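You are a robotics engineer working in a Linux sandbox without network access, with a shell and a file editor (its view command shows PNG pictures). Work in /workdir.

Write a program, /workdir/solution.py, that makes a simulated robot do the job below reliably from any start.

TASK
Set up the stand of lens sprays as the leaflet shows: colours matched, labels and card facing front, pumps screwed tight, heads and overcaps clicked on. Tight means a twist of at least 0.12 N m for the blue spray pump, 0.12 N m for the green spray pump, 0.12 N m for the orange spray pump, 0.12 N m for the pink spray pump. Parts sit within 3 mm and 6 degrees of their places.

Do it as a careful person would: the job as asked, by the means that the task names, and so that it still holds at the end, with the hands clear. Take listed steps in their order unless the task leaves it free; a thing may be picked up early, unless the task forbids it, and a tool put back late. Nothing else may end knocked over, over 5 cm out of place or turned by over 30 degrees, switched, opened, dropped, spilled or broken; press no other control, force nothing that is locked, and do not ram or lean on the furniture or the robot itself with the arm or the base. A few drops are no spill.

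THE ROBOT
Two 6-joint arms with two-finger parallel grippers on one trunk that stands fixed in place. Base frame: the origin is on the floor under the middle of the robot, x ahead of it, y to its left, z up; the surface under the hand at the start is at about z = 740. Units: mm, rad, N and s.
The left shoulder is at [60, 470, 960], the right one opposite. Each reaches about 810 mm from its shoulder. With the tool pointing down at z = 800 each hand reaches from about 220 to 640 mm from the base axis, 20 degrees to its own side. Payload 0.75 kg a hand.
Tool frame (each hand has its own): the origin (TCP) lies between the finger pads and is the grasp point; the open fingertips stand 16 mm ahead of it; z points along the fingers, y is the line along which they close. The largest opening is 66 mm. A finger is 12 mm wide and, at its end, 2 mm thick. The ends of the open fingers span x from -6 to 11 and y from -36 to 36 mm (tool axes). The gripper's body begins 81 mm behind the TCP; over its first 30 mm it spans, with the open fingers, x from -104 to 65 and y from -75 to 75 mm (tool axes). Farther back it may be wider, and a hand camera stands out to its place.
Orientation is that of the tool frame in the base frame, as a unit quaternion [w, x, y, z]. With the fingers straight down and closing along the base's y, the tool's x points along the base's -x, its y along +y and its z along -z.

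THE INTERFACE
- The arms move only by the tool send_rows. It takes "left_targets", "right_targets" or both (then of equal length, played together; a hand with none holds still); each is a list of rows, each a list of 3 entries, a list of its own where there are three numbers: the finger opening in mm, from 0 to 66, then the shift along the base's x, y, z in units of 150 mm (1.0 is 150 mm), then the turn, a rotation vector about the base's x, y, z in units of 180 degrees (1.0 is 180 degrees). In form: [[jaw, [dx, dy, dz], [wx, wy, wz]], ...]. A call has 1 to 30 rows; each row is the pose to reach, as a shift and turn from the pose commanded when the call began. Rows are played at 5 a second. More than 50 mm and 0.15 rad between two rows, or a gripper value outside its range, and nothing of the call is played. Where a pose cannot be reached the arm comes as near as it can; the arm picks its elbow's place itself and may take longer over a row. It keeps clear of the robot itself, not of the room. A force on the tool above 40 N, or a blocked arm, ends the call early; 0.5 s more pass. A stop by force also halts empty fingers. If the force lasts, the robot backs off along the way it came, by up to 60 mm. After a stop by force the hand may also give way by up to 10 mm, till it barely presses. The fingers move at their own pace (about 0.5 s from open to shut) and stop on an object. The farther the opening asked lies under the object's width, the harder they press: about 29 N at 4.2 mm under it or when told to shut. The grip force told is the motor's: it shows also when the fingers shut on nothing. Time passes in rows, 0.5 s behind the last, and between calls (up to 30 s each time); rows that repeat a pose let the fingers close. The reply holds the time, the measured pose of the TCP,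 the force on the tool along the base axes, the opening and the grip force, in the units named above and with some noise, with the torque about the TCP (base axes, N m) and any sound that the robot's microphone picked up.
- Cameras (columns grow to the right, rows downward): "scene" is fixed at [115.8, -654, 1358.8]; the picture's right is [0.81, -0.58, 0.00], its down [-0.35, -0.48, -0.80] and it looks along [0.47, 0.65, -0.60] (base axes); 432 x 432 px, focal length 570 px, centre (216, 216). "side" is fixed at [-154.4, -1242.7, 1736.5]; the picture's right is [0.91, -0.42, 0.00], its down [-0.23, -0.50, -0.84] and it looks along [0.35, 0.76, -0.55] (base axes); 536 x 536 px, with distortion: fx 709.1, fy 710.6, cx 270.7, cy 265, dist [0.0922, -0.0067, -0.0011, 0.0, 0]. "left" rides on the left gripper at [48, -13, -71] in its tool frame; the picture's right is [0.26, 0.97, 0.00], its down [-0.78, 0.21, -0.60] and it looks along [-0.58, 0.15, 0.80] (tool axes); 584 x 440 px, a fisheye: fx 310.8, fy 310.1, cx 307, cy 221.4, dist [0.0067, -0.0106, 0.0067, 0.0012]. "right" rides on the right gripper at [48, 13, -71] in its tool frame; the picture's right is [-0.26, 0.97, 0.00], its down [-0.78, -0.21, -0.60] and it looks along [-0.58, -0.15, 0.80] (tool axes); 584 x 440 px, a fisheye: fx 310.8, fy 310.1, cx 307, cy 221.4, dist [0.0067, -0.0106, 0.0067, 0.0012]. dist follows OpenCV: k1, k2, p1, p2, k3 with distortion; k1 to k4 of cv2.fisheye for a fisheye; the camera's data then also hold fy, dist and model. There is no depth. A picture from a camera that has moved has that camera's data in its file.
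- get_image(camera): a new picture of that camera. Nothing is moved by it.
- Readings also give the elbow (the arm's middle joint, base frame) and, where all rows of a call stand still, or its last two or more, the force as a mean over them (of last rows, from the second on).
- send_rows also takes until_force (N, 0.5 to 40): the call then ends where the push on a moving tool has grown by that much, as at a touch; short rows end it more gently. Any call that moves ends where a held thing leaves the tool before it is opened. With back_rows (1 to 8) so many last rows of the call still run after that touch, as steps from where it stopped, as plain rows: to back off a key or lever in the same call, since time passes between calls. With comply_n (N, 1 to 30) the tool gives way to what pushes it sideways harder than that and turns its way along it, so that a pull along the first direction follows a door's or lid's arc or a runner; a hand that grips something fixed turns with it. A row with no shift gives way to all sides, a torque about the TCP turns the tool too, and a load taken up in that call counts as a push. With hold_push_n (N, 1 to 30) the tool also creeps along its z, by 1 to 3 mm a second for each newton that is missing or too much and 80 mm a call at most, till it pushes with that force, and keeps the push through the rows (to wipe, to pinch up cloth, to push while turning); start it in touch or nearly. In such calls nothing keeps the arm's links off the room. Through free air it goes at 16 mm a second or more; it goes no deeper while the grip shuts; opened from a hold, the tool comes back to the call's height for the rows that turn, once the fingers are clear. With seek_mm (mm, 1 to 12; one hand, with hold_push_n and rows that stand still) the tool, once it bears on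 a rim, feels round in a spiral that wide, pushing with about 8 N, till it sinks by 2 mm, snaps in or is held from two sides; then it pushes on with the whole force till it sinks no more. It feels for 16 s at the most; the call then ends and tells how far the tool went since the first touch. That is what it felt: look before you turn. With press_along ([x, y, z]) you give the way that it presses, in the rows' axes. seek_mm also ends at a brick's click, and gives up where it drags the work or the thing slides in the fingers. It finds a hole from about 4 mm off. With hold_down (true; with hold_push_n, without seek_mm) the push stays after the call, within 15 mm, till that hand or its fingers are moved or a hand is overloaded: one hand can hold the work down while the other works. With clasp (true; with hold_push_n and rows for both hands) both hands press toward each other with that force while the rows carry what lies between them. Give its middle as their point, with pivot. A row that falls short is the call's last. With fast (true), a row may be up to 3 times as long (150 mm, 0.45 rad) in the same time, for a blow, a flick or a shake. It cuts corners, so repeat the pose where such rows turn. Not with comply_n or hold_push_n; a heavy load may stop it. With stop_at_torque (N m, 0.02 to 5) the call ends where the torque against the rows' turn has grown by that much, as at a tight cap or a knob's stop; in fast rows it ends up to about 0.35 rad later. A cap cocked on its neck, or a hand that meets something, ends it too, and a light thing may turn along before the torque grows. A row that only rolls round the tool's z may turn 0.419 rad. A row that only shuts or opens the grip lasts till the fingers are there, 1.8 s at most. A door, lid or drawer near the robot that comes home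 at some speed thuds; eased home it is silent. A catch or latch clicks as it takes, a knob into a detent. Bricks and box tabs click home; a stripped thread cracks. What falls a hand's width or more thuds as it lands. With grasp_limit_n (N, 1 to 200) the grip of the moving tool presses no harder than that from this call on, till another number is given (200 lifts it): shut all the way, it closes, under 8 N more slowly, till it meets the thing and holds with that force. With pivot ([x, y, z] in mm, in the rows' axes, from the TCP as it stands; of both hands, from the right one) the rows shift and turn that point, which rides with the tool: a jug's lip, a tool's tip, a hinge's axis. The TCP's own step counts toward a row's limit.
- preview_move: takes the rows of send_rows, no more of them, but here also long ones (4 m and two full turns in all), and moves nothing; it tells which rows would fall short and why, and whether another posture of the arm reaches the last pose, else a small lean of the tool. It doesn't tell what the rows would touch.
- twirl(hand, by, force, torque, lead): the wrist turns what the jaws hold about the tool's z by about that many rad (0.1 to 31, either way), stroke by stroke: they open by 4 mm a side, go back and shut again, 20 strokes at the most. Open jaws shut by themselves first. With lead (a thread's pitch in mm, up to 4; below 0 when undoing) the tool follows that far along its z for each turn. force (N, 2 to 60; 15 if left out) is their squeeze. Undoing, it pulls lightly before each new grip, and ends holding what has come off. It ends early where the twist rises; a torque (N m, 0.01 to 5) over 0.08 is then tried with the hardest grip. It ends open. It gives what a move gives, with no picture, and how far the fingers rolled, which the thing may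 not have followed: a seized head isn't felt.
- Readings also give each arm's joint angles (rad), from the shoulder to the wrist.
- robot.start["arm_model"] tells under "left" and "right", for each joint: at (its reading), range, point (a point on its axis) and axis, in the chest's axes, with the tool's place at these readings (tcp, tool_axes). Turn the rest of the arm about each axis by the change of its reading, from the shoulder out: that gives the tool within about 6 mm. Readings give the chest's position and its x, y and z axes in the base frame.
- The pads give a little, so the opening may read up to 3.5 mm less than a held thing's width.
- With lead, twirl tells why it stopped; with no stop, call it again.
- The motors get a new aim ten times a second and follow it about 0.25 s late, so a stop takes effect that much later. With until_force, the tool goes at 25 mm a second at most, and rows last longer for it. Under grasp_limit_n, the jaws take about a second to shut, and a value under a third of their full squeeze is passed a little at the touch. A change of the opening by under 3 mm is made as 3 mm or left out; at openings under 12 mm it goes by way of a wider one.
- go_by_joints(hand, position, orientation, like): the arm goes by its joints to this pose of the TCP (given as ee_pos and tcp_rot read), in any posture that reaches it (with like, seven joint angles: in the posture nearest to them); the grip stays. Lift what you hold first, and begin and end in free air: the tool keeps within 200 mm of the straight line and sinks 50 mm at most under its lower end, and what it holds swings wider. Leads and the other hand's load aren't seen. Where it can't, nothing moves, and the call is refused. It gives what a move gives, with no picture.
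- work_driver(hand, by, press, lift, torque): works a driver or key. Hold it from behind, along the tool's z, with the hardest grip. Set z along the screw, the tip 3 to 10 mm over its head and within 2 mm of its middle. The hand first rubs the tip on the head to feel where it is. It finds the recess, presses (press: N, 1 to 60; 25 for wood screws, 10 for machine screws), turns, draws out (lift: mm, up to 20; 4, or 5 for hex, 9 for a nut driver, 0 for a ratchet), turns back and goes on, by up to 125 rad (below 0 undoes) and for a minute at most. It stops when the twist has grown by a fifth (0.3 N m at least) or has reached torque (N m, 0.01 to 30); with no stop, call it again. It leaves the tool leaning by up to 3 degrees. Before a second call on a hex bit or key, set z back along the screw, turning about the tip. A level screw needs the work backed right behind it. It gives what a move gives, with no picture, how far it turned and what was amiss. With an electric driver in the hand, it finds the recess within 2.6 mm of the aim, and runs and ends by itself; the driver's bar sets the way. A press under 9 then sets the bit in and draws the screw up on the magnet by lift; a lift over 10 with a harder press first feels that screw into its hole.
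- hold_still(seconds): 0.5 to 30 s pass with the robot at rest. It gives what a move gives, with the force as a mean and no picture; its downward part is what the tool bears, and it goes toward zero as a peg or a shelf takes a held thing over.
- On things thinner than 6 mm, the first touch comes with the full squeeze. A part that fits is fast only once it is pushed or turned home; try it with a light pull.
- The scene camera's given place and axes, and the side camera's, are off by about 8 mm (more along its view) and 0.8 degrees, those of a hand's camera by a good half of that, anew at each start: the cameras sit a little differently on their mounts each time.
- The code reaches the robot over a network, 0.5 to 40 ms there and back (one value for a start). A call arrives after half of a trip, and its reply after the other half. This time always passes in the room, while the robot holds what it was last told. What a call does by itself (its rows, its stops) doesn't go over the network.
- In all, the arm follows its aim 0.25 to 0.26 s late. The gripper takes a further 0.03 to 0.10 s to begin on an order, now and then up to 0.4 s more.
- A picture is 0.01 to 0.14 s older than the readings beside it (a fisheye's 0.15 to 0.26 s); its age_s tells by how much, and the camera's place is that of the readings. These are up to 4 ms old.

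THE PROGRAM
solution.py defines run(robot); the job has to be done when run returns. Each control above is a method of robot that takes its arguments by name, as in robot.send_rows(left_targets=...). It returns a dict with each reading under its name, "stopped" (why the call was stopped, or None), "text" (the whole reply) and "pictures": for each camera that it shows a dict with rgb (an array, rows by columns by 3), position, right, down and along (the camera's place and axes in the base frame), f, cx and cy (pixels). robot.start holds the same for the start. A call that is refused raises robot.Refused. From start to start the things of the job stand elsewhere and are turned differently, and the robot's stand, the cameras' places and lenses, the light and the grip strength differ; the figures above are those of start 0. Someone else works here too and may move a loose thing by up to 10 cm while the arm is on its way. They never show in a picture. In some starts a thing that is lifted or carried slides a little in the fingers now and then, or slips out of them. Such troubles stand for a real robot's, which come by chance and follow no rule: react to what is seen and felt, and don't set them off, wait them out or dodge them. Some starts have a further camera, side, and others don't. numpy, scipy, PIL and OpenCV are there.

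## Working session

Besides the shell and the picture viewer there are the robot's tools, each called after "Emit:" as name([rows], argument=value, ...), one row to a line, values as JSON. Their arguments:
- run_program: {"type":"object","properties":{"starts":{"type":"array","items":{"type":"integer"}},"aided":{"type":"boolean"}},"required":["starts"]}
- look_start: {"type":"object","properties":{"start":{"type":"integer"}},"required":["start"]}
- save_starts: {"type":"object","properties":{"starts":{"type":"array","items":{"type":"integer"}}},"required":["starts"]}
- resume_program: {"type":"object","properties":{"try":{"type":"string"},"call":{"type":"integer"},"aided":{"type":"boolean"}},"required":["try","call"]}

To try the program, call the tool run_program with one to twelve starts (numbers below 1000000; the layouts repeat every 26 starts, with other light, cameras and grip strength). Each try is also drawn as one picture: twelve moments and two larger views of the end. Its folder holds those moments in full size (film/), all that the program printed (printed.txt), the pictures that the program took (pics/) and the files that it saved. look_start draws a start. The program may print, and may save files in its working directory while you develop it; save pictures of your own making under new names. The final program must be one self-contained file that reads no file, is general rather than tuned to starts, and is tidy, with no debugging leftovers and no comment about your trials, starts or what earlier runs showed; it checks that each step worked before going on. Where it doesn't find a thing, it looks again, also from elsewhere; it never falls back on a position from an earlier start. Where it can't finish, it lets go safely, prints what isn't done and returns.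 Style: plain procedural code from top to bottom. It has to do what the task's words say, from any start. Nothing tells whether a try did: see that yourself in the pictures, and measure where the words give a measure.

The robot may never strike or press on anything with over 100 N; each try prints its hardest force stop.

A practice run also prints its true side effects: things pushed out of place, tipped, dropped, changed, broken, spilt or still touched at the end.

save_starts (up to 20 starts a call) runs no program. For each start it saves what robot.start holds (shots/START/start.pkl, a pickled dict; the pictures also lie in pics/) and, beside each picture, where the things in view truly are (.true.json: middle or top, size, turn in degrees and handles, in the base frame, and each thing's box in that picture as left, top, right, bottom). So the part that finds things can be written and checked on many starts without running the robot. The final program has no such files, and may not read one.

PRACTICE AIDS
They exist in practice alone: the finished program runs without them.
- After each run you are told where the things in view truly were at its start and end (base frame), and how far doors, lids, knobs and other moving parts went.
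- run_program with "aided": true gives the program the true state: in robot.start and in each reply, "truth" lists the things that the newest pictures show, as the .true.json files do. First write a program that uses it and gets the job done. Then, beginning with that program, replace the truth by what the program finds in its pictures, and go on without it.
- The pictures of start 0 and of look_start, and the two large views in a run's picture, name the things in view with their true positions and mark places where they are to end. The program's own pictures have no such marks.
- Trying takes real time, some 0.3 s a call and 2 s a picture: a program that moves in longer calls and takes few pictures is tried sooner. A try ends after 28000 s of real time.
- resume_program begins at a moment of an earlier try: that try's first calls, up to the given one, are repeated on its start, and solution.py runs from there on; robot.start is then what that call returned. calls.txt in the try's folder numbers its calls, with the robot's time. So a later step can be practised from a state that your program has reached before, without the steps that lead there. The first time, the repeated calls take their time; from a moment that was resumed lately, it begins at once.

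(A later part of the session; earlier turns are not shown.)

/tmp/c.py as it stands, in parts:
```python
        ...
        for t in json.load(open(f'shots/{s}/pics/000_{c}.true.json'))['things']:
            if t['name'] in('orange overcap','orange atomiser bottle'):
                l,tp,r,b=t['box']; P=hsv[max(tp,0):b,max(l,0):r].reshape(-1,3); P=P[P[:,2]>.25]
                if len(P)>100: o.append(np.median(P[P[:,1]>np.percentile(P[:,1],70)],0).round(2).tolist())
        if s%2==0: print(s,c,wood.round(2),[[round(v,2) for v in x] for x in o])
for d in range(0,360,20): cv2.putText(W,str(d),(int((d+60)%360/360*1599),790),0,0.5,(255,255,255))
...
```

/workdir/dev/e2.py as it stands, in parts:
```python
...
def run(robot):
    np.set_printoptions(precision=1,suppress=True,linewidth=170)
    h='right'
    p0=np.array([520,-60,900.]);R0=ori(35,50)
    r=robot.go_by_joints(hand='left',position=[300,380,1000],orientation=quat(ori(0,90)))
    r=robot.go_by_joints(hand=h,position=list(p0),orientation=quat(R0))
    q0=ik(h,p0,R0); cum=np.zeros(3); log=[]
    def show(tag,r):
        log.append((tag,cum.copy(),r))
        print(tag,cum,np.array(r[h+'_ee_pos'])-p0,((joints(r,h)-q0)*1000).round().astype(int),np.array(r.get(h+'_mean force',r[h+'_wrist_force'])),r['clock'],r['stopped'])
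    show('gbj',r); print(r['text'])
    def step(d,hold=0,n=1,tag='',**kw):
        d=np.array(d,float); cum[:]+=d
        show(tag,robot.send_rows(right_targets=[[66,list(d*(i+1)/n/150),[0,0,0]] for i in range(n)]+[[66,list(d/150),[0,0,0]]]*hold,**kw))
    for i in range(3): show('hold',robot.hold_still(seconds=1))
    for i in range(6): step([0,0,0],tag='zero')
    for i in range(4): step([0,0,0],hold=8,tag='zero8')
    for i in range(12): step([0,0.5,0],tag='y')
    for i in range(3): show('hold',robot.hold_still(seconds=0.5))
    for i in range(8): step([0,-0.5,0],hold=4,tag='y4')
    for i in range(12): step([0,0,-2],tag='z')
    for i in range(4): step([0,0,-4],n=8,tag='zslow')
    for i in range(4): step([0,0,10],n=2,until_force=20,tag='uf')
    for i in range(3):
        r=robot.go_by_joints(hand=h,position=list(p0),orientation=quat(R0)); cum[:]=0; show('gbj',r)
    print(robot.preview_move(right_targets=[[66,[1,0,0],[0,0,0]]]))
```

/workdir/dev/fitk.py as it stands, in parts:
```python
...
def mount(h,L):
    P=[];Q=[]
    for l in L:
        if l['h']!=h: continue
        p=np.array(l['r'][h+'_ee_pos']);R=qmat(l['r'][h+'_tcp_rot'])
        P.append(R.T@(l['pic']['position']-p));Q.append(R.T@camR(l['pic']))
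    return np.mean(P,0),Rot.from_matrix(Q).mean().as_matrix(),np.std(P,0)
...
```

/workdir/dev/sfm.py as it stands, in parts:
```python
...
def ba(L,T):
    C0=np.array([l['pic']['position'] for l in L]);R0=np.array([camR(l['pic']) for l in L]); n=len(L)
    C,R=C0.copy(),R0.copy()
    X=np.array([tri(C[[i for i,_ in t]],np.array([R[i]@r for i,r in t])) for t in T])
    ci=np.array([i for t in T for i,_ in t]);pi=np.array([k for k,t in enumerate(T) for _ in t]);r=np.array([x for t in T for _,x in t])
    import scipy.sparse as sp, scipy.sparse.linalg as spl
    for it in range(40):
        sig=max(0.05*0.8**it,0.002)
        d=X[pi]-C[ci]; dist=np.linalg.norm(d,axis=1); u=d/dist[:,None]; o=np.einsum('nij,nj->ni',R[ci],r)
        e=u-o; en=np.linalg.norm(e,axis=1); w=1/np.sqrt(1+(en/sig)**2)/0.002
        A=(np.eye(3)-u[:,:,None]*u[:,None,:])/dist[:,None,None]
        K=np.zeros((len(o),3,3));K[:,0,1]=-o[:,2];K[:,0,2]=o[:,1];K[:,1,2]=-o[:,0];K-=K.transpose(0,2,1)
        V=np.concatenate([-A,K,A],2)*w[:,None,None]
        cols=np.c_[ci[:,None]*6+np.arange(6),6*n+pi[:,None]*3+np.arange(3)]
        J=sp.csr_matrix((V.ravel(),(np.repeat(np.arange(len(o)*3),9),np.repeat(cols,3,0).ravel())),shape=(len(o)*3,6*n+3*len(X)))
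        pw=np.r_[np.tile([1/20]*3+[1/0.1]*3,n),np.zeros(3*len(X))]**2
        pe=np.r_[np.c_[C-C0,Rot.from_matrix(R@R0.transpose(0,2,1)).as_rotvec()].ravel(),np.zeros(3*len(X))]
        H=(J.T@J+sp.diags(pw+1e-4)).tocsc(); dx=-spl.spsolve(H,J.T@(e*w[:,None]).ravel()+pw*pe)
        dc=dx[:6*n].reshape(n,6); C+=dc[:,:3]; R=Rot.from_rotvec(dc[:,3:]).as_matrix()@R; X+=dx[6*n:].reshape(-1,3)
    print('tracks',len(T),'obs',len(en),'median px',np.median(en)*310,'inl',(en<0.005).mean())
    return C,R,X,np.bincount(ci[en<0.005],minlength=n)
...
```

View /tmp/m.png

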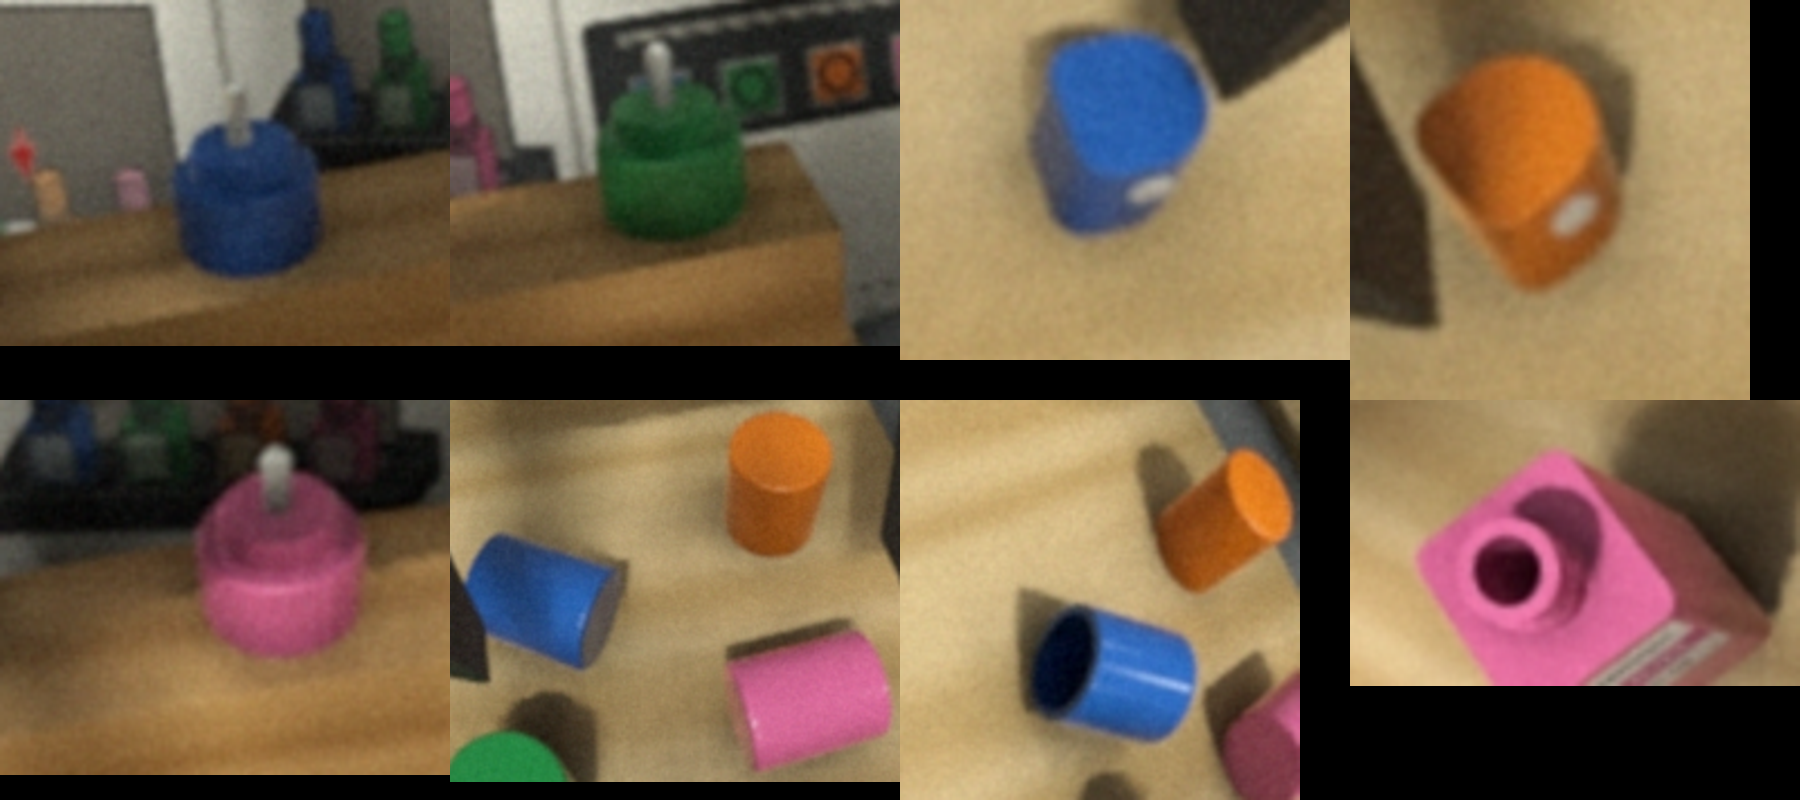

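```bash
cd /workdir; sed -i "s/if t\['name'\] in/if 'box' in t and t['name'] in/; s/if s%2==0: print/if s%3==0 or s==21: print/" /tmp/c.py; python3 /tmp/c.py; python3 -c "
from PIL import Image
Image.open('/tmp/m.png').resize((1200,600)).save('/tmp/m.png')"
```

```text
0 left [38.11  0.4   0.73] [[27.3, 0.86, 0.78], [26.95, 0.83, 0.64]]
0 right [38.97  0.41  0.65] [[25.55, 0.87, 0.51], [29.45, 0.83, 0.86]]
3 left [31.34  0.48  0.81] [[23.74, 0.87, 0.75], [23.3, 0.83, 0.59]]
3 right [35.6   0.43  0.72] [[24.92, 0.85, 0.49], [28.88, 0.79, 0.93]]
6 left [35.59  0.39  0.88] [[26.84, 0.86, 0.9]]
6 right [33.97  0.44  0.74] [[27.45, 0.84, 0.98]]
9 left [35.77  0.43  0.74] [[27.07, 0.87, 0.93], [25.69, 0.8, 0.71]]
9 right [36.24  0.46  0.55] [[25.8, 0.87, 0.53], [26.7, 0.85, 0.62]]
12 left [35.93  0.43  0.79] [[27.31, 0.85, 0.89], [26.21, 0.84, 0.74]]
12 right [32.94  0.48  0.67] [[23.95, 0.87, 0.62], [27.36, 0.86, 0.93]]
15 left [37.91  0.39  0.71] [[28.72, 0.87, 0.8]]
15 right [36.1   0.44  0.69] [[23.83, 0.81, 0.55], [28.14, 0.83, 0.92]]
18 left [36.69  0.43  0.75] [[26.74, 0.85, 0.83], [26.62, 0.85, 0.83]]
18 right [34.93  0.46  0.64] [[25.47, 0.86, 0.67], [28.23, 0.9, 0.92]]
21 left [37.87  0.42  0.71] [[27.07, 0.85, 0.84], [26.89, 0.84, 0.77]]
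21 right [39.21  0.42  0.55] [[37.15, 0.45, 0.52], [30.31, 0.92, 0.8]]
24 left [36.72  0.45  0.85] [[24.58, 0.82, 0.54], [26.6, 0.82, 0.84]]
24 right [34.56  0.48  0.77] [[29.09, 0.85, 0.99]]
```

View /tmp/m.png

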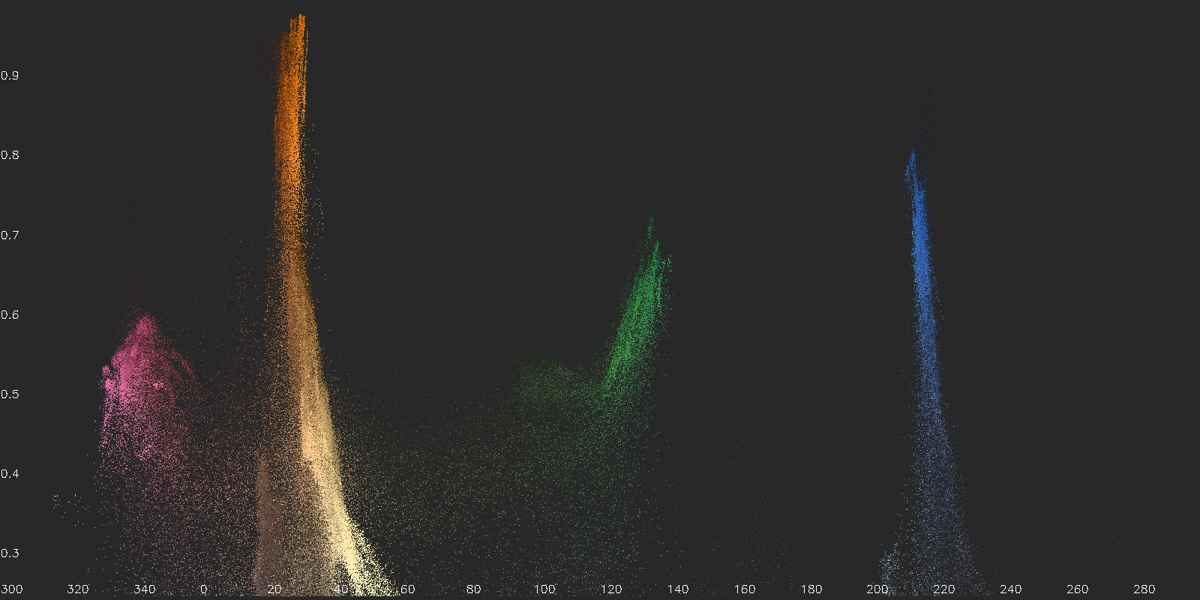

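```bash
cd /workdir; mkdir -p src; cat > src/a_arm.py <<'E'
"""Sets up the stand of lens sprays: bottles, pumps, heads, overcaps and header card."""
import cv2
import numpy as np
from scipy import sparse
from scipy.optimize import least_squares
from scipy.sparse.csgraph import connected_components
from scipy.spatial.transform import Rotation

# ---------------------------------------------------------------- frames and arm geometry
# A pose is a 4 x 4 matrix in the base frame; lengths are in mm, angles in rad.

HANDS = ("left", "right")
SIDE = {"left": -1.0, "right": 1.0}
OTHER = {"left": "right", "right": "left"}
UPPER_ARM, FOREARM, TOOL_LENGTH, ELBOW_BEND = 305.85, 300.0, 199.7, 0.196
TOOL_AXES = np.array([[0.0, 0, 1], [0, 1, 0], [-1, 0, 0]])
JOINT_LOW = np.array([-1.2, -1.0, 0.44, -2.0, 0.25, -2.95])
JOINT_HIGH = np.array([2.6, 1.2, 2.75, 2.0, 2.1, 2.95])
UP = np.array([0.0, 0, 1])
DEG = np.pi / 180

STATE = {}


class Failed(Exception):
    """A step could not be done."""


def turn(axis, angle):
    """Rotation matrices about the x (0), y (1) or z (2) axis."""
    angle = np.asarray(angle, float)
    i, j = (axis + 1) % 3, (axis + 2) % 3
    rot = np.zeros(angle.shape + (3, 3))
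    rot[..., axis, axis] = 1
    rot[..., i, i] = rot[..., j, j] = np.cos(angle)
    rot[..., j, i] = np.sin(angle)
    rot[..., i, j] = -np.sin(angle)
    return rot


def pose(place=(0, 0, 0), rot=np.eye(3)):
    place = np.asarray(place, float)
    frame = np.zeros(np.broadcast_shapes(place.shape[:-1], rot.shape[:-2]) + (4, 4))
    frame[..., :3, :3], frame[..., :3, 3], frame[..., 3, 3] = rot, place, 1
    return frame


def inverse(frame):
    return np.linalg.inv(frame)


def moved(frame, shift):
    return pose(frame[..., :3, 3] + shift, frame[..., :3, :3])


def apply(frame, points):
    return np.asarray(points, float) @ frame[..., :3, :3].swapaxes(-1, -2) + (
        frame[..., None, :3, 3] if np.ndim(points) > 1 else frame[..., :3, 3])


def rotvec(rot):
    return Rotation.from_matrix(rot).as_rotvec()


def spin(vector):
    return Rotation.from_rotvec(vector).as_matrix()


def norm(vectors):
    return np.linalg.norm(vectors, axis=-1)


def unit(vectors):
    return vectors / (norm(vectors)[..., None] + 1e-12)


def wrap(angle):
    return (angle + np.pi) % (2 * np.pi) - np.pi


def aimed(heading, pitch, roll=0.0):
    """Tool axes with the fingers pointing along a heading and pitched down."""
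    return turn(2, heading) @ turn(1, pitch) @ turn(0, roll) @ TOOL_AXES


def shoulder(hand):
    return np.array([60.0, -470 * SIDE[hand], 960])


def linkage(hand, q):
    """Tool pose, joint places and joint axes for six joint angles."""
    side = SIDE[hand]
    waist = turn(2, side * q[0])
    elbow = shoulder(hand) + (waist @ turn(1, q[1] + ELBOW_BEND))[:, 2] * UPPER_ARM
    fore = waist @ turn(1, q[1] + q[2] - np.pi / 2)
    wrist = elbow + fore[:, 0] * FOREARM
    bent = fore @ turn(0, side * q[3]) @ turn(1, q[4])
    tool = pose(wrist + bent[:, 0] * TOOL_LENGTH, bent @ turn(0, side * q[5]) @ TOOL_AXES)
    places = np.array([shoulder(hand), shoulder(hand), elbow, wrist, wrist, wrist])
    axes = np.array([side * UP, waist[:, 1], waist[:, 1], side * fore[:, 0], bent[:, 1], side * bent[:, 0]])
    return tool, places, axes


def forward(hand, q):
    return linkage(hand, q)[0]


def jacobian(hand, q, point=None):
    tool, places, axes = linkage(hand, q)
    point = tool[:3, 3] if point is None else point
    return np.vstack([np.cross(axes, point - places).T, axes.T])


def solve_joints(hand, tool):
    """Joint angles for one or many tool poses; a pose out of reach gives a straight elbow."""
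    side, rot = SIDE[hand], tool[..., :3, :3]
    wrist = tool[..., :3, 3] - rot[..., 2] * TOOL_LENGTH - shoulder(hand)
    cosine = (norm(wrist) ** 2 - UPPER_ARM ** 2 - FOREARM ** 2) / (2 * UPPER_ARM * FOREARM)
    bend = np.arccos(np.clip(cosine, -1, 1))
    waist = np.arctan2(wrist[..., 1], wrist[..., 0])
    lean = np.arctan2(norm(wrist[..., :2]), wrist[..., 2]) - np.arctan2(
        FOREARM * np.sin(bend), UPPER_ARM + FOREARM * np.cos(bend))
    rest = (turn(2, waist) @ turn(1, lean + bend - np.pi / 2)).swapaxes(-1, -2) @ rot @ TOOL_AXES.T
    return np.stack([side * waist, lean - ELBOW_BEND, bend + ELBOW_BEND,
                     side * np.arctan2(rest[..., 1, 0], -rest[..., 2, 0]),
                     np.arccos(np.clip(rest[..., 0, 0], -1, 1)),
                     side * np.arctan2(rest[..., 0, 1], rest[..., 0, 2])], -1)


def joint_room(hand, tool):
    """How far the joint nearest to its limit is from it (below 0: out of reach)."""
    q = solve_joints(hand, tool) - STATE["offset"][hand]
    return np.minimum(q - JOINT_LOW, JOINT_HIGH - q).min(-1)


E
cat > src/c_cam.py <<'E'
# ---------------------------------------------------------------- cameras

def make_view(hand, picture, reading):
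    """A hand camera's picture together with the arm's readings at that moment."""
    q, tool = read_arm(hand, reading)
    left, _, right = np.linalg.svd(np.array([picture["right"], picture["down"], picture["along"]]).T)
    view = {"hand": hand, "rgb": np.asarray(picture["rgb"], np.uint8), "q": q,
            "slip": tool[:3, 3] - forward(hand, q)[:3, 3],
            "mount": inverse(tool) @ pose(picture["position"], left @ right),
            "focal": np.array([picture["f"], picture["fy"]]),
            "middle": np.array([picture["cx"], picture["cy"]]), "dist": np.asarray(picture["dist"]),
            "jaw": reading[hand + "_grip_width"]}
    place_view(view, STATE["offset"][hand], STATE["mount"][hand])
    return view


def camera_pose(view, offset, mount):
    tool = moved(forward(view["hand"], view["q"] + offset), view["slip"])
    return tool, tool @ pose(view["mount"][:3, 3] + mount[:3], spin(mount[3:]) @ view["mount"][:3, :3])


def place_view(view, offset, mount):
    view["tool"], view["eye"] = camera_pose(view, offset, mount)


def bent_angle(view, angle):
    k = view["dist"]
    return 1 + angle ** 2 * (k[0] + angle ** 2 * (k[1] + angle ** 2 * (k[2] + angle ** 2 * k[3])))


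def project(view, points):
    """Pixels of points of the base frame."""
    local = (points - view["eye"][:3, 3]) @ view["eye"][:3, :3]
    angle = np.minimum(np.arctan2(norm(local[..., :2]), local[..., 2]), 1.5)
    return view["middle"] + view["focal"] * unit(local[..., :2]) * (angle * bent_angle(view, angle))[..., None]


def local_rays(view, pixels):
    flat = (np.asarray(pixels, float) - view["middle"]) / view["focal"]
    angle = norm(flat)
    for _ in range(5):
        angle = norm(flat) / bent_angle(view, angle)
    return np.concatenate([unit(flat) * np.sin(angle)[..., None], np.cos(angle)[..., None]], -1)


def rays(view, pixels):
    return local_rays(view, pixels) @ view["eye"][:3, :3].T


def on_level(view, pixels, height):
    """Where the rays through pixels meet a level plane."""
    ray, eye = rays(view, pixels), view["eye"][:3, 3]
    return eye + ray * ((height - eye[2]) / np.minimum(ray[..., 2], -1e-3))[..., None]


def in_picture(view, pixels, margin=2):
    rows, columns = view["rgb"].shape[:2]
    return ((pixels >= margin) & (pixels <= (columns - 1 - margin, rows - 1 - margin))).all(-1) & (
        norm((pixels - view["middle"]) / view["focal"]) < 1.05)


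def sample(image, pixels):
    """Interpolated values of an image at pixels."""
    flat = np.asarray(pixels, np.float32).reshape(-1, 2)
    padded = np.resize(flat, (len(flat) // 1000 + 1, 1000, 2))
    values = cv2.remap(image, padded, None, cv2.INTER_LINEAR)
    return values.reshape((-1,) + image.shape[2:])[:len(flat)].reshape(np.shape(pixels)[:-1] + image.shape[2:])


# ---------------------------------------------------------------- self-calibration
# The readings are off by an angle at each joint, and each camera sits a little askew.
# Both are found by bundle adjustment over picture features seen from many postures.

def feature_tracks(views):
    """For features seen in three pictures or more: picture number, feature number and ray."""
    sift = cv2.SIFT_create(nfeatures=1200, contrastThreshold=0.015)
    pixels, marks = [], []
    for view in views:
        points, described = sift.detectAndCompute(cv2.cvtColor(view["rgb"], cv2.COLOR_RGB2GRAY), None)
        pixels.append(np.array([point.pt for point in points]) - 0.25)
        marks.append(np.sqrt(described / described.sum(1, keepdims=True)))
    first = np.cumsum([0] + [len(p) for p in pixels])
    world = [rays(view, p) for view, p in zip(views, pixels)]
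    links = []
    for i in range(len(views)):
        for j in range(i):
            gap = np.sqrt(np.maximum(2 - 2 * marks[i] @ marks[j].T, 0))
            b, two = gap.argmin(1), np.partition(gap, 1, axis=1)
            a = np.nonzero((two[:, 0] < 0.72 * two[:, 1]) & (gap.argmin(0)[b] == np.arange(len(b))))[0]
            b = b[a]
            base = unit(views[i]["eye"][:3, 3] - views[j]["eye"][:3, 3])
            across = np.abs((unit(np.cross(base, world[i][a])) * world[j][b]).sum(1))
            keep = (across < 0.1) & (norm(pixels[i][a] - pixels[j][b]) > 4)
            if keep.sum() >= 10:
                links.append(np.c_[a + first[i], b + first[j]][keep])
    if not links:
        raise Failed("the pictures have too little in common to calibrate the arms")
    links = np.vstack(links)
    graph = sparse.coo_matrix((np.ones(len(links)), links.T), shape=(first[-1],) * 2)
    track = connected_components(graph, directed=False)[1]
    shot = np.repeat(np.arange(len(views)), np.diff(first))
    counts = np.zeros((track.max() + 1, len(views)), int)
    np.add.at(counts, (track, shot), 1)
    keep = ((counts.sum(1) >= 3) & (counts.max(1) == 1))[track]
    seen = np.vstack([local_rays(view, p) for view, p in zip(views, pixels)])
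    return shot[keep], np.unique(track[keep], return_inverse=True)[1], seen[keep]


def calibrate(views):
    """Finds joint offsets and camera mounts; returns the features' places in the base frame."""
    shot, track, seen = feature_tracks(views)
    count, total = len(views), track.max() + 1
    spread = np.r_[np.tile([.012, .008, .008, .03, .025, .03, 2.5, 2.5, 4, .008, .008, .008], 2),
                   np.tile([.25, .25, .25, .0008, .0008, .0008], count)]
    unknown = np.zeros(len(spread))

    def eye(number, values):
        own = values[12 * HANDS.index(views[number]["hand"]):][:12]
        frame = camera_pose(views[number], own[:6], own[6:])[1]
        wobble = values[24 + 6 * number:][:6]
        return pose(frame[:3, 3] + wobble[:3], spin(wobble[3:]) @ frame[:3, :3])

    for step in range(22):
        eyes = np.array([eye(i, unknown) for i in range(count)])
        chain = np.zeros((6 * count, len(unknown)))
        chain[:, 24:] = np.eye(6 * count)
        for i in range(count):
            for k in 12 * HANDS.index(views[i]["hand"]) + np.arange(12):
                nudged = eye(i, unknown + 1e-5 * (np.arange(len(unknown)) == k))
                chain[6 * i:6 * i + 6, k] = np.r_[nudged[:3, 3] - eyes[i, :3, 3],
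                                                  rotvec(nudged[:3, :3] @ eyes[i, :3, :3].T)] / 1e-5
        origin, ray = eyes[shot, :3, 3], np.einsum("nij,nj->ni", eyes[shot, :3, :3], seen)
        across = np.eye(3) - ray[:, :, None] * ray[:, None]
        scale, weight = max(0.05 * 0.75 ** step, 0.0015), np.ones(len(shot))
        for _ in range(4):
            hold, pull = np.zeros((total, 3, 3)) + 1e-12 * np.eye(3), np.zeros((total, 3))
            np.add.at(hold, track, across * weight[:, None, None])
            np.add.at(pull, track, np.einsum("nij,nj->ni", across, origin) * weight[:, None])
            points = np.linalg.solve(hold, pull[..., None])[..., 0]
            far, miss = norm(points[track] - origin), unit(points[track] - origin) - ray
            trust = (far > 80) / (1 + (norm(miss) / scale) ** 2) ** 2
            weight = trust / (far + 1) ** 2 + 1e-12
        root = np.sqrt(trust)[:, None, None] / max(scale, 0.002)
        by_point = across / (far[:, None, None] + 1) * root
        by_eye = np.concatenate([-by_point, -np.cross(ray[:, None], np.eye(3)) * root], 2)
        lines = np.arange(len(shot) + 1)
        of_eye = sparse.bsr_matrix((by_eye, shot, lines), shape=(3 * len(shot), 6 * count)).tocsr()
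        of_point = sparse.bsr_matrix((by_point, track, lines), shape=(3 * len(shot), 3 * total)).tocsr()
        blocks = np.zeros((total, 3, 3)) + 1e-6 * np.eye(3)
        np.add.at(blocks, track, by_point.swapaxes(1, 2) @ by_point)
        loose = sparse.bsr_matrix((np.linalg.inv(blocks), np.arange(total), np.arange(total + 1))).tocsr()
        mixed, error = of_eye.T @ of_point, (miss * root[:, 0]).ravel()
        normal = chain.T @ (of_eye.T @ of_eye - mixed @ loose @ mixed.T).toarray() @ chain
        slope = chain.T @ (of_eye.T @ error - mixed @ (loose @ (of_point.T @ error)))
        unknown -= np.linalg.solve(normal + np.diag(spread ** -2.0), slope + unknown / spread ** 2)
    good = norm(miss) < 0.004
    for number, hand in enumerate(HANDS):
        if good[np.array([view["hand"] == hand for view in views])[shot]].sum() < 200:
            raise Failed(f"the {hand} arm could not be calibrated")
        STATE["offset"][hand], STATE["mount"][hand] = np.split(unknown[12 * number:][:12], 2)
    for number, view in enumerate(views):
        place_view(view, STATE["offset"][view["hand"]], STATE["mount"][view["hand"]])
        view["eye"] = eye(number, unknown)
    return points[np.bincount(track, good) >= 3]


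E
cat > src/b_read.py <<'E'
def read_arm(hand, reading):
    """Joint angles and tool pose as the motors report them."""
    q = np.array(reading[hand + "_joint angles"], float)[[0, 1, 3, 4, 5, 6]]
    return q, pose(reading[hand + "_ee_pos"], forward(hand, q)[:3, :3])


E
cat > /tmp/t1.py <<'E'
import pickle,time,sys
exec(''.join(open(f'/workdir/src/{f}.py').read() for f in('a_arm','b_read','c_cam')))
np.set_printoptions(precision=2,suppress=True,linewidth=170)
for s in (0,2,14,24):
  st,log=pickle.load(open(f'/workdir/runs/004_start{s}/log.pkl','rb'))
  L=[l for l in log if 'pic' in l]
  for sel in (slice(0,None,3),slice(1,None,3),slice(0,None,1)):
    STATE.update(offset={h:np.zeros(6) for h in HANDS},mount={h:np.zeros(6) for h in HANDS})
    V=[make_view(l['h'],l['pic'],l['r']) for l in L[sel]]
    t=time.time(); X=calibrate(V)
    card=np.array([t['centre'] for t in st['truth'] if 'card' in t['name']][0])
    m=(abs(X[:,2]-749)<4)&(X[:,0]>card[0]-320)&(X[:,0]<card[0]-30)&(X[:,1]>card[1]-440)&(X[:,1]<card[1]+120)
    print(s,len(V),round(time.time()-t,1),len(X),m.sum(),np.median(X[m,2]))
    for h in HANDS: print('   ',STATE['offset'][h]/DEG,STATE['mount'][h][:3],STATE['mount'][h][3:]/DEG, forward(h,solve_joints(h,pose([500,0,830],aimed(.7*SIDE[h],1)))+STATE['offset'][h])[:3,3])
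  pickle.dump((V,dict(STATE),st['truth']),open(f'/workdir/runs/004_start{s}/views.pkl','wb'))
E
python3 /tmp/t1.py
```

```text
0 20 4.6 797 12 747.1020393371475
    [ 2.55  0.49 -0.35 -5.96 -0.88  1.26] [-2.   -6.19  6.71] [-0.55  0.03  0.1 ] [489.64 -15.36 830.34]
    [-1.01 -0.16  0.57  1.28  0.81 -2.61] [ 5.24  0.31 -9.55] [ 0.17 -0.23 -0.16] [503.2  -10.03 826.33]
0 20 4.1 872 14 748.7943923976379
    [ 2.53  0.61 -0.6  -6.   -0.57  1.18] [-2.23 -5.71  6.66] [-0.5  -0.03  0.1 ] [490.13 -15.12 830.16]
    [-1.06 -0.18  0.31  1.36  1.03 -2.68] [ 4.17 -0.02 -8.36] [ 0.04 -0.15 -0.16] [503.99  -9.82 827.79]
0 60 23.8 1477 40 748.6726669759169
    [ 2.64  0.56 -0.54 -6.   -0.64  1.29] [-2.34 -5.6   6.48] [-0.51 -0.01  0.08] [489.18 -15.96 830.49]
    [-1.06 -0.21  0.49  1.33  0.9  -2.65] [ 4.96  0.16 -9.53] [ 0.13 -0.19 -0.15] [503.65 -10.16 827.21]
2 20 4.7 833 14 749.098410360416
    [ 1.15  0.18 -0.18 -3.59 -0.08  0.92] [ 1.94  0.34 -4.3 ] [-0.2  -0.24 -0.08] [496.52  -5.11 830.34]
    [ 0.02  0.04 -0.11  0.4  -0.66 -1.11] [-0.44  0.32  0.08] [ 0.4   0.04 -0.1 ] [500.65   2.6  831.39]
2 20 4.1 744 7 748.7304777580672
    [ 1.08  0.02 -0.07 -3.56 -0.04  0.88] [ 2.1   0.02 -3.13] [-0.18 -0.2  -0.08] [496.89  -4.42 831.46]
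    [ 0.03  0.08 -0.12  0.43 -0.68 -1.12] [-0.79  0.75 -0.07] [ 0.42  0.07 -0.11] [500.53   2.76 831.14]
2 60 23.7 1454 50 750.518884441024
    [ 1.12  0.11 -0.17 -3.58 -0.04  0.89] [ 2.11  0.15 -3.9 ] [-0.2  -0.24 -0.08] [496.69  -4.93 831.01]
    [ 0.02  0.02 -0.11  0.41 -0.65 -1.12] [-0.59  0.43 -0.16] [ 0.42  0.05 -0.1 ] [500.67   2.58 831.59]
14 20 4.2 779 22 749.9891469528742
    [ 0.39  0.55 -0.4  -1.83 -1.82  1.35] [ 2.13  1.08 -2.58] [-0.06 -0.13 -0.14] [502.94  -5.95 830.43]
    [ 0.26  0.39 -0.55 -0.21 -2.24  1.41] [-2.78 -0.95  5.07] [ 0.87 -0.08  0.11] [503.06   8.56 833.53]
14 20 3.9 766 15 749.8730175617027
    [ 0.44  0.26 -0.37 -1.86 -1.74  1.37] [ 2.49  0.95 -1.24] [-0.19 -0.17 -0.14] [502.77  -6.46 833.33]
    [ 0.3   0.32 -0.51 -0.27 -2.22  1.39] [-2.86 -1.12  3.53] [ 0.79 -0.14  0.1 ] [502.73   8.72 834.01]
14 60 21.4 1512 62 750.3761549996507
    [ 0.42  0.52 -0.51 -1.85 -1.74  1.34] [ 2.1   1.43 -2.33] [-0.12 -0.15 -0.15] [502.99  -6.39 831.32]
    [ 0.26  0.38 -0.59 -0.21 -2.23  1.42] [-2.9  -0.8   4.56] [ 0.84 -0.11  0.09] [503.18   8.72 833.91]
24 20 4.2 792 16 748.1978166768091
    [ 0.41  0.05  0.28 -0.97 -0.71  3.16] [ 1.7   0.36 -4.03] [-0.51 -0.11 -0.25] [498.26  -2.6  829.13]
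    [ 0.4   0.41 -0.32 -1.31  0.28 -1.52] [-3.18 -1.75  2.87] [-0.13  0.3  -0.08] [498.71   1.32 827.37]
24 20 3.9 858 17 751.346786643684
    [ 0.42  0.05  0.23 -0.96 -0.68  3.1 ] [ 1.99  0.93 -4.2 ] [-0.47 -0.13 -0.26] [498.29  -2.79 829.43]
    [ 0.41  0.37 -0.33 -1.35  0.26 -1.45] [-3.55 -1.15  3.16] [-0.07  0.37 -0.1 ] [498.81   1.49 827.93]
24 60 21.4 1509 55 748.6142276776603
    [ 0.45  0.08  0.23 -0.97 -0.71  3.19] [ 2.06  0.62 -3.98] [-0.51 -0.13 -0.26] [498.    -3.06 829.07]
    [ 0.42  0.42 -0.36 -1.33  0.32 -1.5 ] [-3.3  -1.83  3.09] [-0.13  0.33 -0.08] [498.62   1.52 827.52]
```

```bash
cd /workdir; cat > dev/lib.py <<'E'
import pickle,time,sys,glob
exec(''.join(open(f).read() for f in sorted(glob.glob('/workdir/src/[a-y]_*.py'))))
np.set_printoptions(precision=2,suppress=True,linewidth=170)
def grid(ims,cols,out='/tmp/m.png'):
    h=max(i.shape[0] for i in ims);w=max(i.shape[1] for i in ims)
    W=np.zeros((h*((len(ims)+cols-1)//cols),w*cols,3),np.uint8)
    for k,i in enumerate(ims): W[h*(k//cols):h*(k//cols)+i.shape[0],w*(k%cols):w*(k%cols)+i.shape[1]]=i
    cv2.imwrite(out,W[...,::-1])
def crop(v,centre,half,size=300,pts=(),gamma=1.0,text=None):
    s=size/(2*half); c=np.asarray(centre,float)
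    M=np.array([[-s,0,size/2+s*c[0]],[0,-s,size/2+s*c[1]]])
    im=cv2.warpAffine(v['rgb'],M,(size,size),flags=cv2.INTER_CUBIC)
    if gamma!=1: im=((im/255.)**gamma*255).astype(np.uint8)
    for P,col in pts:
        for p in np.reshape(P,(-1,2)): cv2.circle(im,tuple(np.round((M@[*p,1])*8).astype(int)),8,col,-1,shift=3)
    if text: cv2.putText(im,str(text),(2,12),0,0.45,(255,255,0))
    return im
E
cat > /tmp/t2.py <<'E'
exec(open('/workdir/dev/lib.py').read())
ims=[]
for s in (0,2,14,24):
    V,S,T=pickle.load(open(f'/workdir/runs/004_start{s}/views.pkl','rb')); STATE.update(S)
    for h in HANDS:
        W=[v for v in V if v['hand']==h]; v=dict(W[0]); place_view(v,S['offset'][h],S['mount'][h])
        v['rgb']=np.percentile([w['rgb'] for w in W],70,axis=0).astype(np.uint8)
        for y in(-33,33):
            P=apply(v['tool'],[[x,y*k,16] for x in(-6,0,6,11) for k in (1,36/33)]); uv=project(v,P)
            ims.append(crop(v,project(v,apply(v['tool'],[3,y,10])),35,220,[(uv,(255,0,0))],0.6,f'{s}{h}{y}'))
grid(ims,4)
E
python3 /tmp/t2.py
```

```text
(no output)
```

View /tmp/m.png

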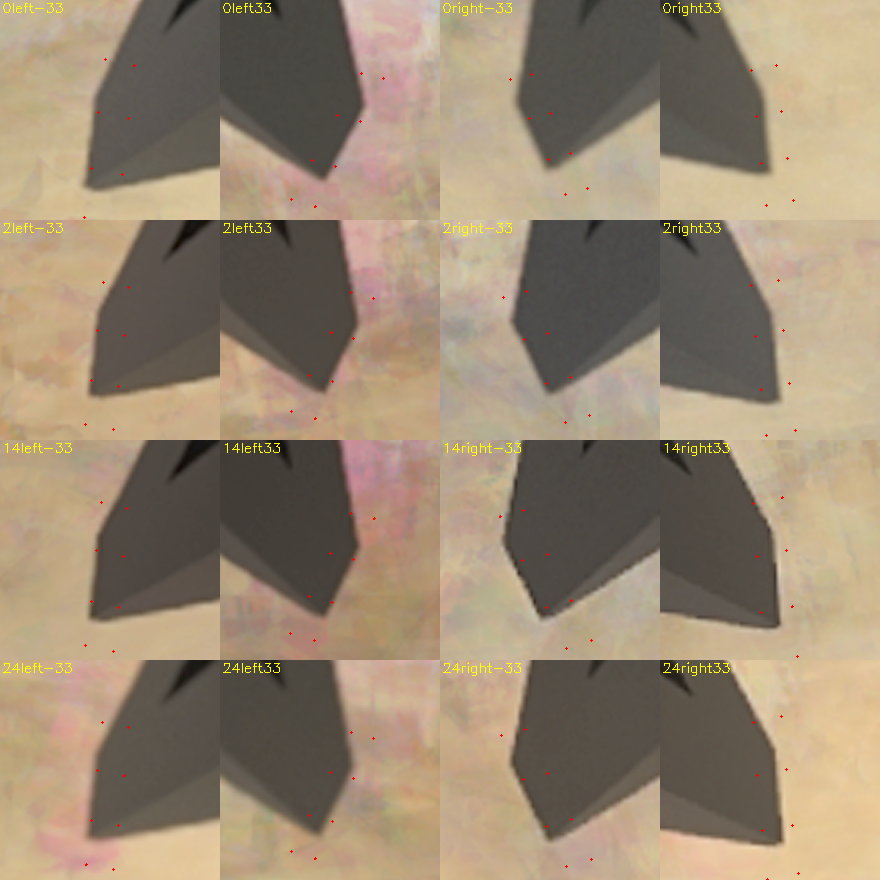

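```bash
cd /workdir; cat > /tmp/t3.py <<'E'
exec(open('/workdir/dev/lib.py').read())
def load(s):
    V,S,T=pickle.load(open(f'/workdir/runs/004_start{s}/views.pkl','rb')); STATE.update(S)
    for h in HANDS:
        W=[v for v in V if v['hand']==h]
        m=cv2.erode((np.percentile([w['rgb'].max(2) for w in W],85,axis=0)>90).astype(np.uint8),np.ones((9,9)))
        for w in W: w['ok']=m.astype(np.float32)
    return V,np.array([t['centre'] for t in T if 'card' in t['name']][0]),T
def ortho(V,P,maxd=400):
    A=[]
    for v in V:
        uv=project(v,P); ok=in_picture(v,uv)&(sample(v['ok'],uv)>.9)&(norm(P-v['eye'][:3,3])<maxd)
        a=sample(v['rgb'].astype(np.float32),uv); a[~ok]=np.nan; A.append(a)
    return np.array(A)
if __name__=='__main__':
  import warnings; warnings.simplefilter('ignore')
  V,c,T=load(2)
  X,Y=np.meshgrid(np.arange(-70,-200,-1.),np.arange(0,-300,-1.),indexing='ij')
  for z in range(770,786,2):
    A=ortho(V,np.stack([X+c[0],Y+c[1],X*0+z],-1))[...,1]
    m=np.nanmedian(A,0); g=np.hypot(*np.gradient(m)); print(z,np.nansum(g**2)/1e4)
E
python3 /tmp/t3.py
```

```text
770 92.610466
772 91.2545
774 94.34957
776 100.755615
778 112.084625
780 124.9222
782 140.13358
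784 126.57484
```

```bash
cd /workdir; cat > /tmp/t4.py <<'E'
__name__='x'
exec(open('/tmp/t3.py').read())
import warnings; warnings.simplefilter('ignore')
V,c,T=load(2)
def img(V,P,g=0.55):
    m=np.nan_to_num(np.nanmedian(ortho(V,P),0)); return ((m/255)**g*255).astype(np.uint8)
s=4
xs=np.arange(-70,-200,-1/s); ys=np.arange(10,-300,-1/s)
X,Y=np.meshgrid(xs,ys,indexing='ij')
im=img(V,np.stack([X+c[0],Y+c[1],X*0+782],-1))
for x in range(-80,-200,-10): cv2.putText(im,str(x),(0,int((-70-x)*s)+4),0,0.35,(255,0,0)); im[int((-70-x)*s),40::8]=(255,0,0)
for y in range(0,-300,-20): cv2.putText(im,str(y),(int((10-y)*s)-10,12),0,0.35,(255,0,0)); im[16::8,int((10-y)*s)]=(255,0,0)
G=np.nanmedian(ortho(V,np.stack([X+c[0],Y+c[1],X*0+782],-1)),0)[...,1]
def edges(p,ax):
    from scipy.signal import find_peaks
    g=np.abs(np.gradient(np.log(cv2.GaussianBlur(p[None],(0,0),1.5)[0]+10))); k=find_peaks(g,height=0.02)[0]; return [(float(ax[i]),round(float(g[i]),2)) for i in k]
print(edges(G[(xs<-135)&(xs>-155)].mean(0),ys)); print(edges(G[:,(ys<-110)&(ys>-130)].mean(1),xs)); print(edges(G[(xs<-106)&(xs>-109)].mean(0),ys))
s=2
zs=np.arange(930,735,-1/s); ys=np.arange(140,-470,-1/s); Z,Y=np.meshgrid(zs,ys,indexing='ij')
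im2=img(V,np.stack([Z*0+c[0]-2,Y+c[1],Z],-1),0.8)
for z in range(740,930,10): cv2.putText(im2,str(z),(0,int((930-z)*s)+4),0,0.35,(255,0,0)); im2[int((930-z)*s),40::8]=(255,0,0)
for y in range(140,-470,-20): cv2.putText(im2,str(y),(int((140-y)*s)-10,12),0,0.35,(255,0,0))
grid([im,im2],1)
E
python3 /tmp/t4.py
```

```text
[(-23.5, 0.09), (-48.75, 0.02), (-51.75, 0.03), (-87.25, 0.03), (-108.75, 0.03), (-110.0, 0.02), (-112.25, 0.03), (-144.25, 0.03), (-147.25, 0.03), (-169.0, 0.03), (-172.0, 0.03), (-203.0, 0.02), (-205.0, 0.02), (-207.25, 0.02), (-229.0, 0.03), (-231.5, 0.02), (-263.5, 0.02), (-265.0, 0.03), (-267.0, 0.02), (-292.75, 0.05)]
[(-71.75, 0.06), (-80.5, 0.03), (-85.25, 0.09), (-87.25, 0.05), (-88.25, 0.05), (-109.75, 0.03), (-114.75, 0.08), (-148.25, 0.09), (-166.5, 0.04), (-180.0, 0.02), (-182.0, 0.05)]
[(-23.5, 0.1), (-292.75, 0.08)]
```

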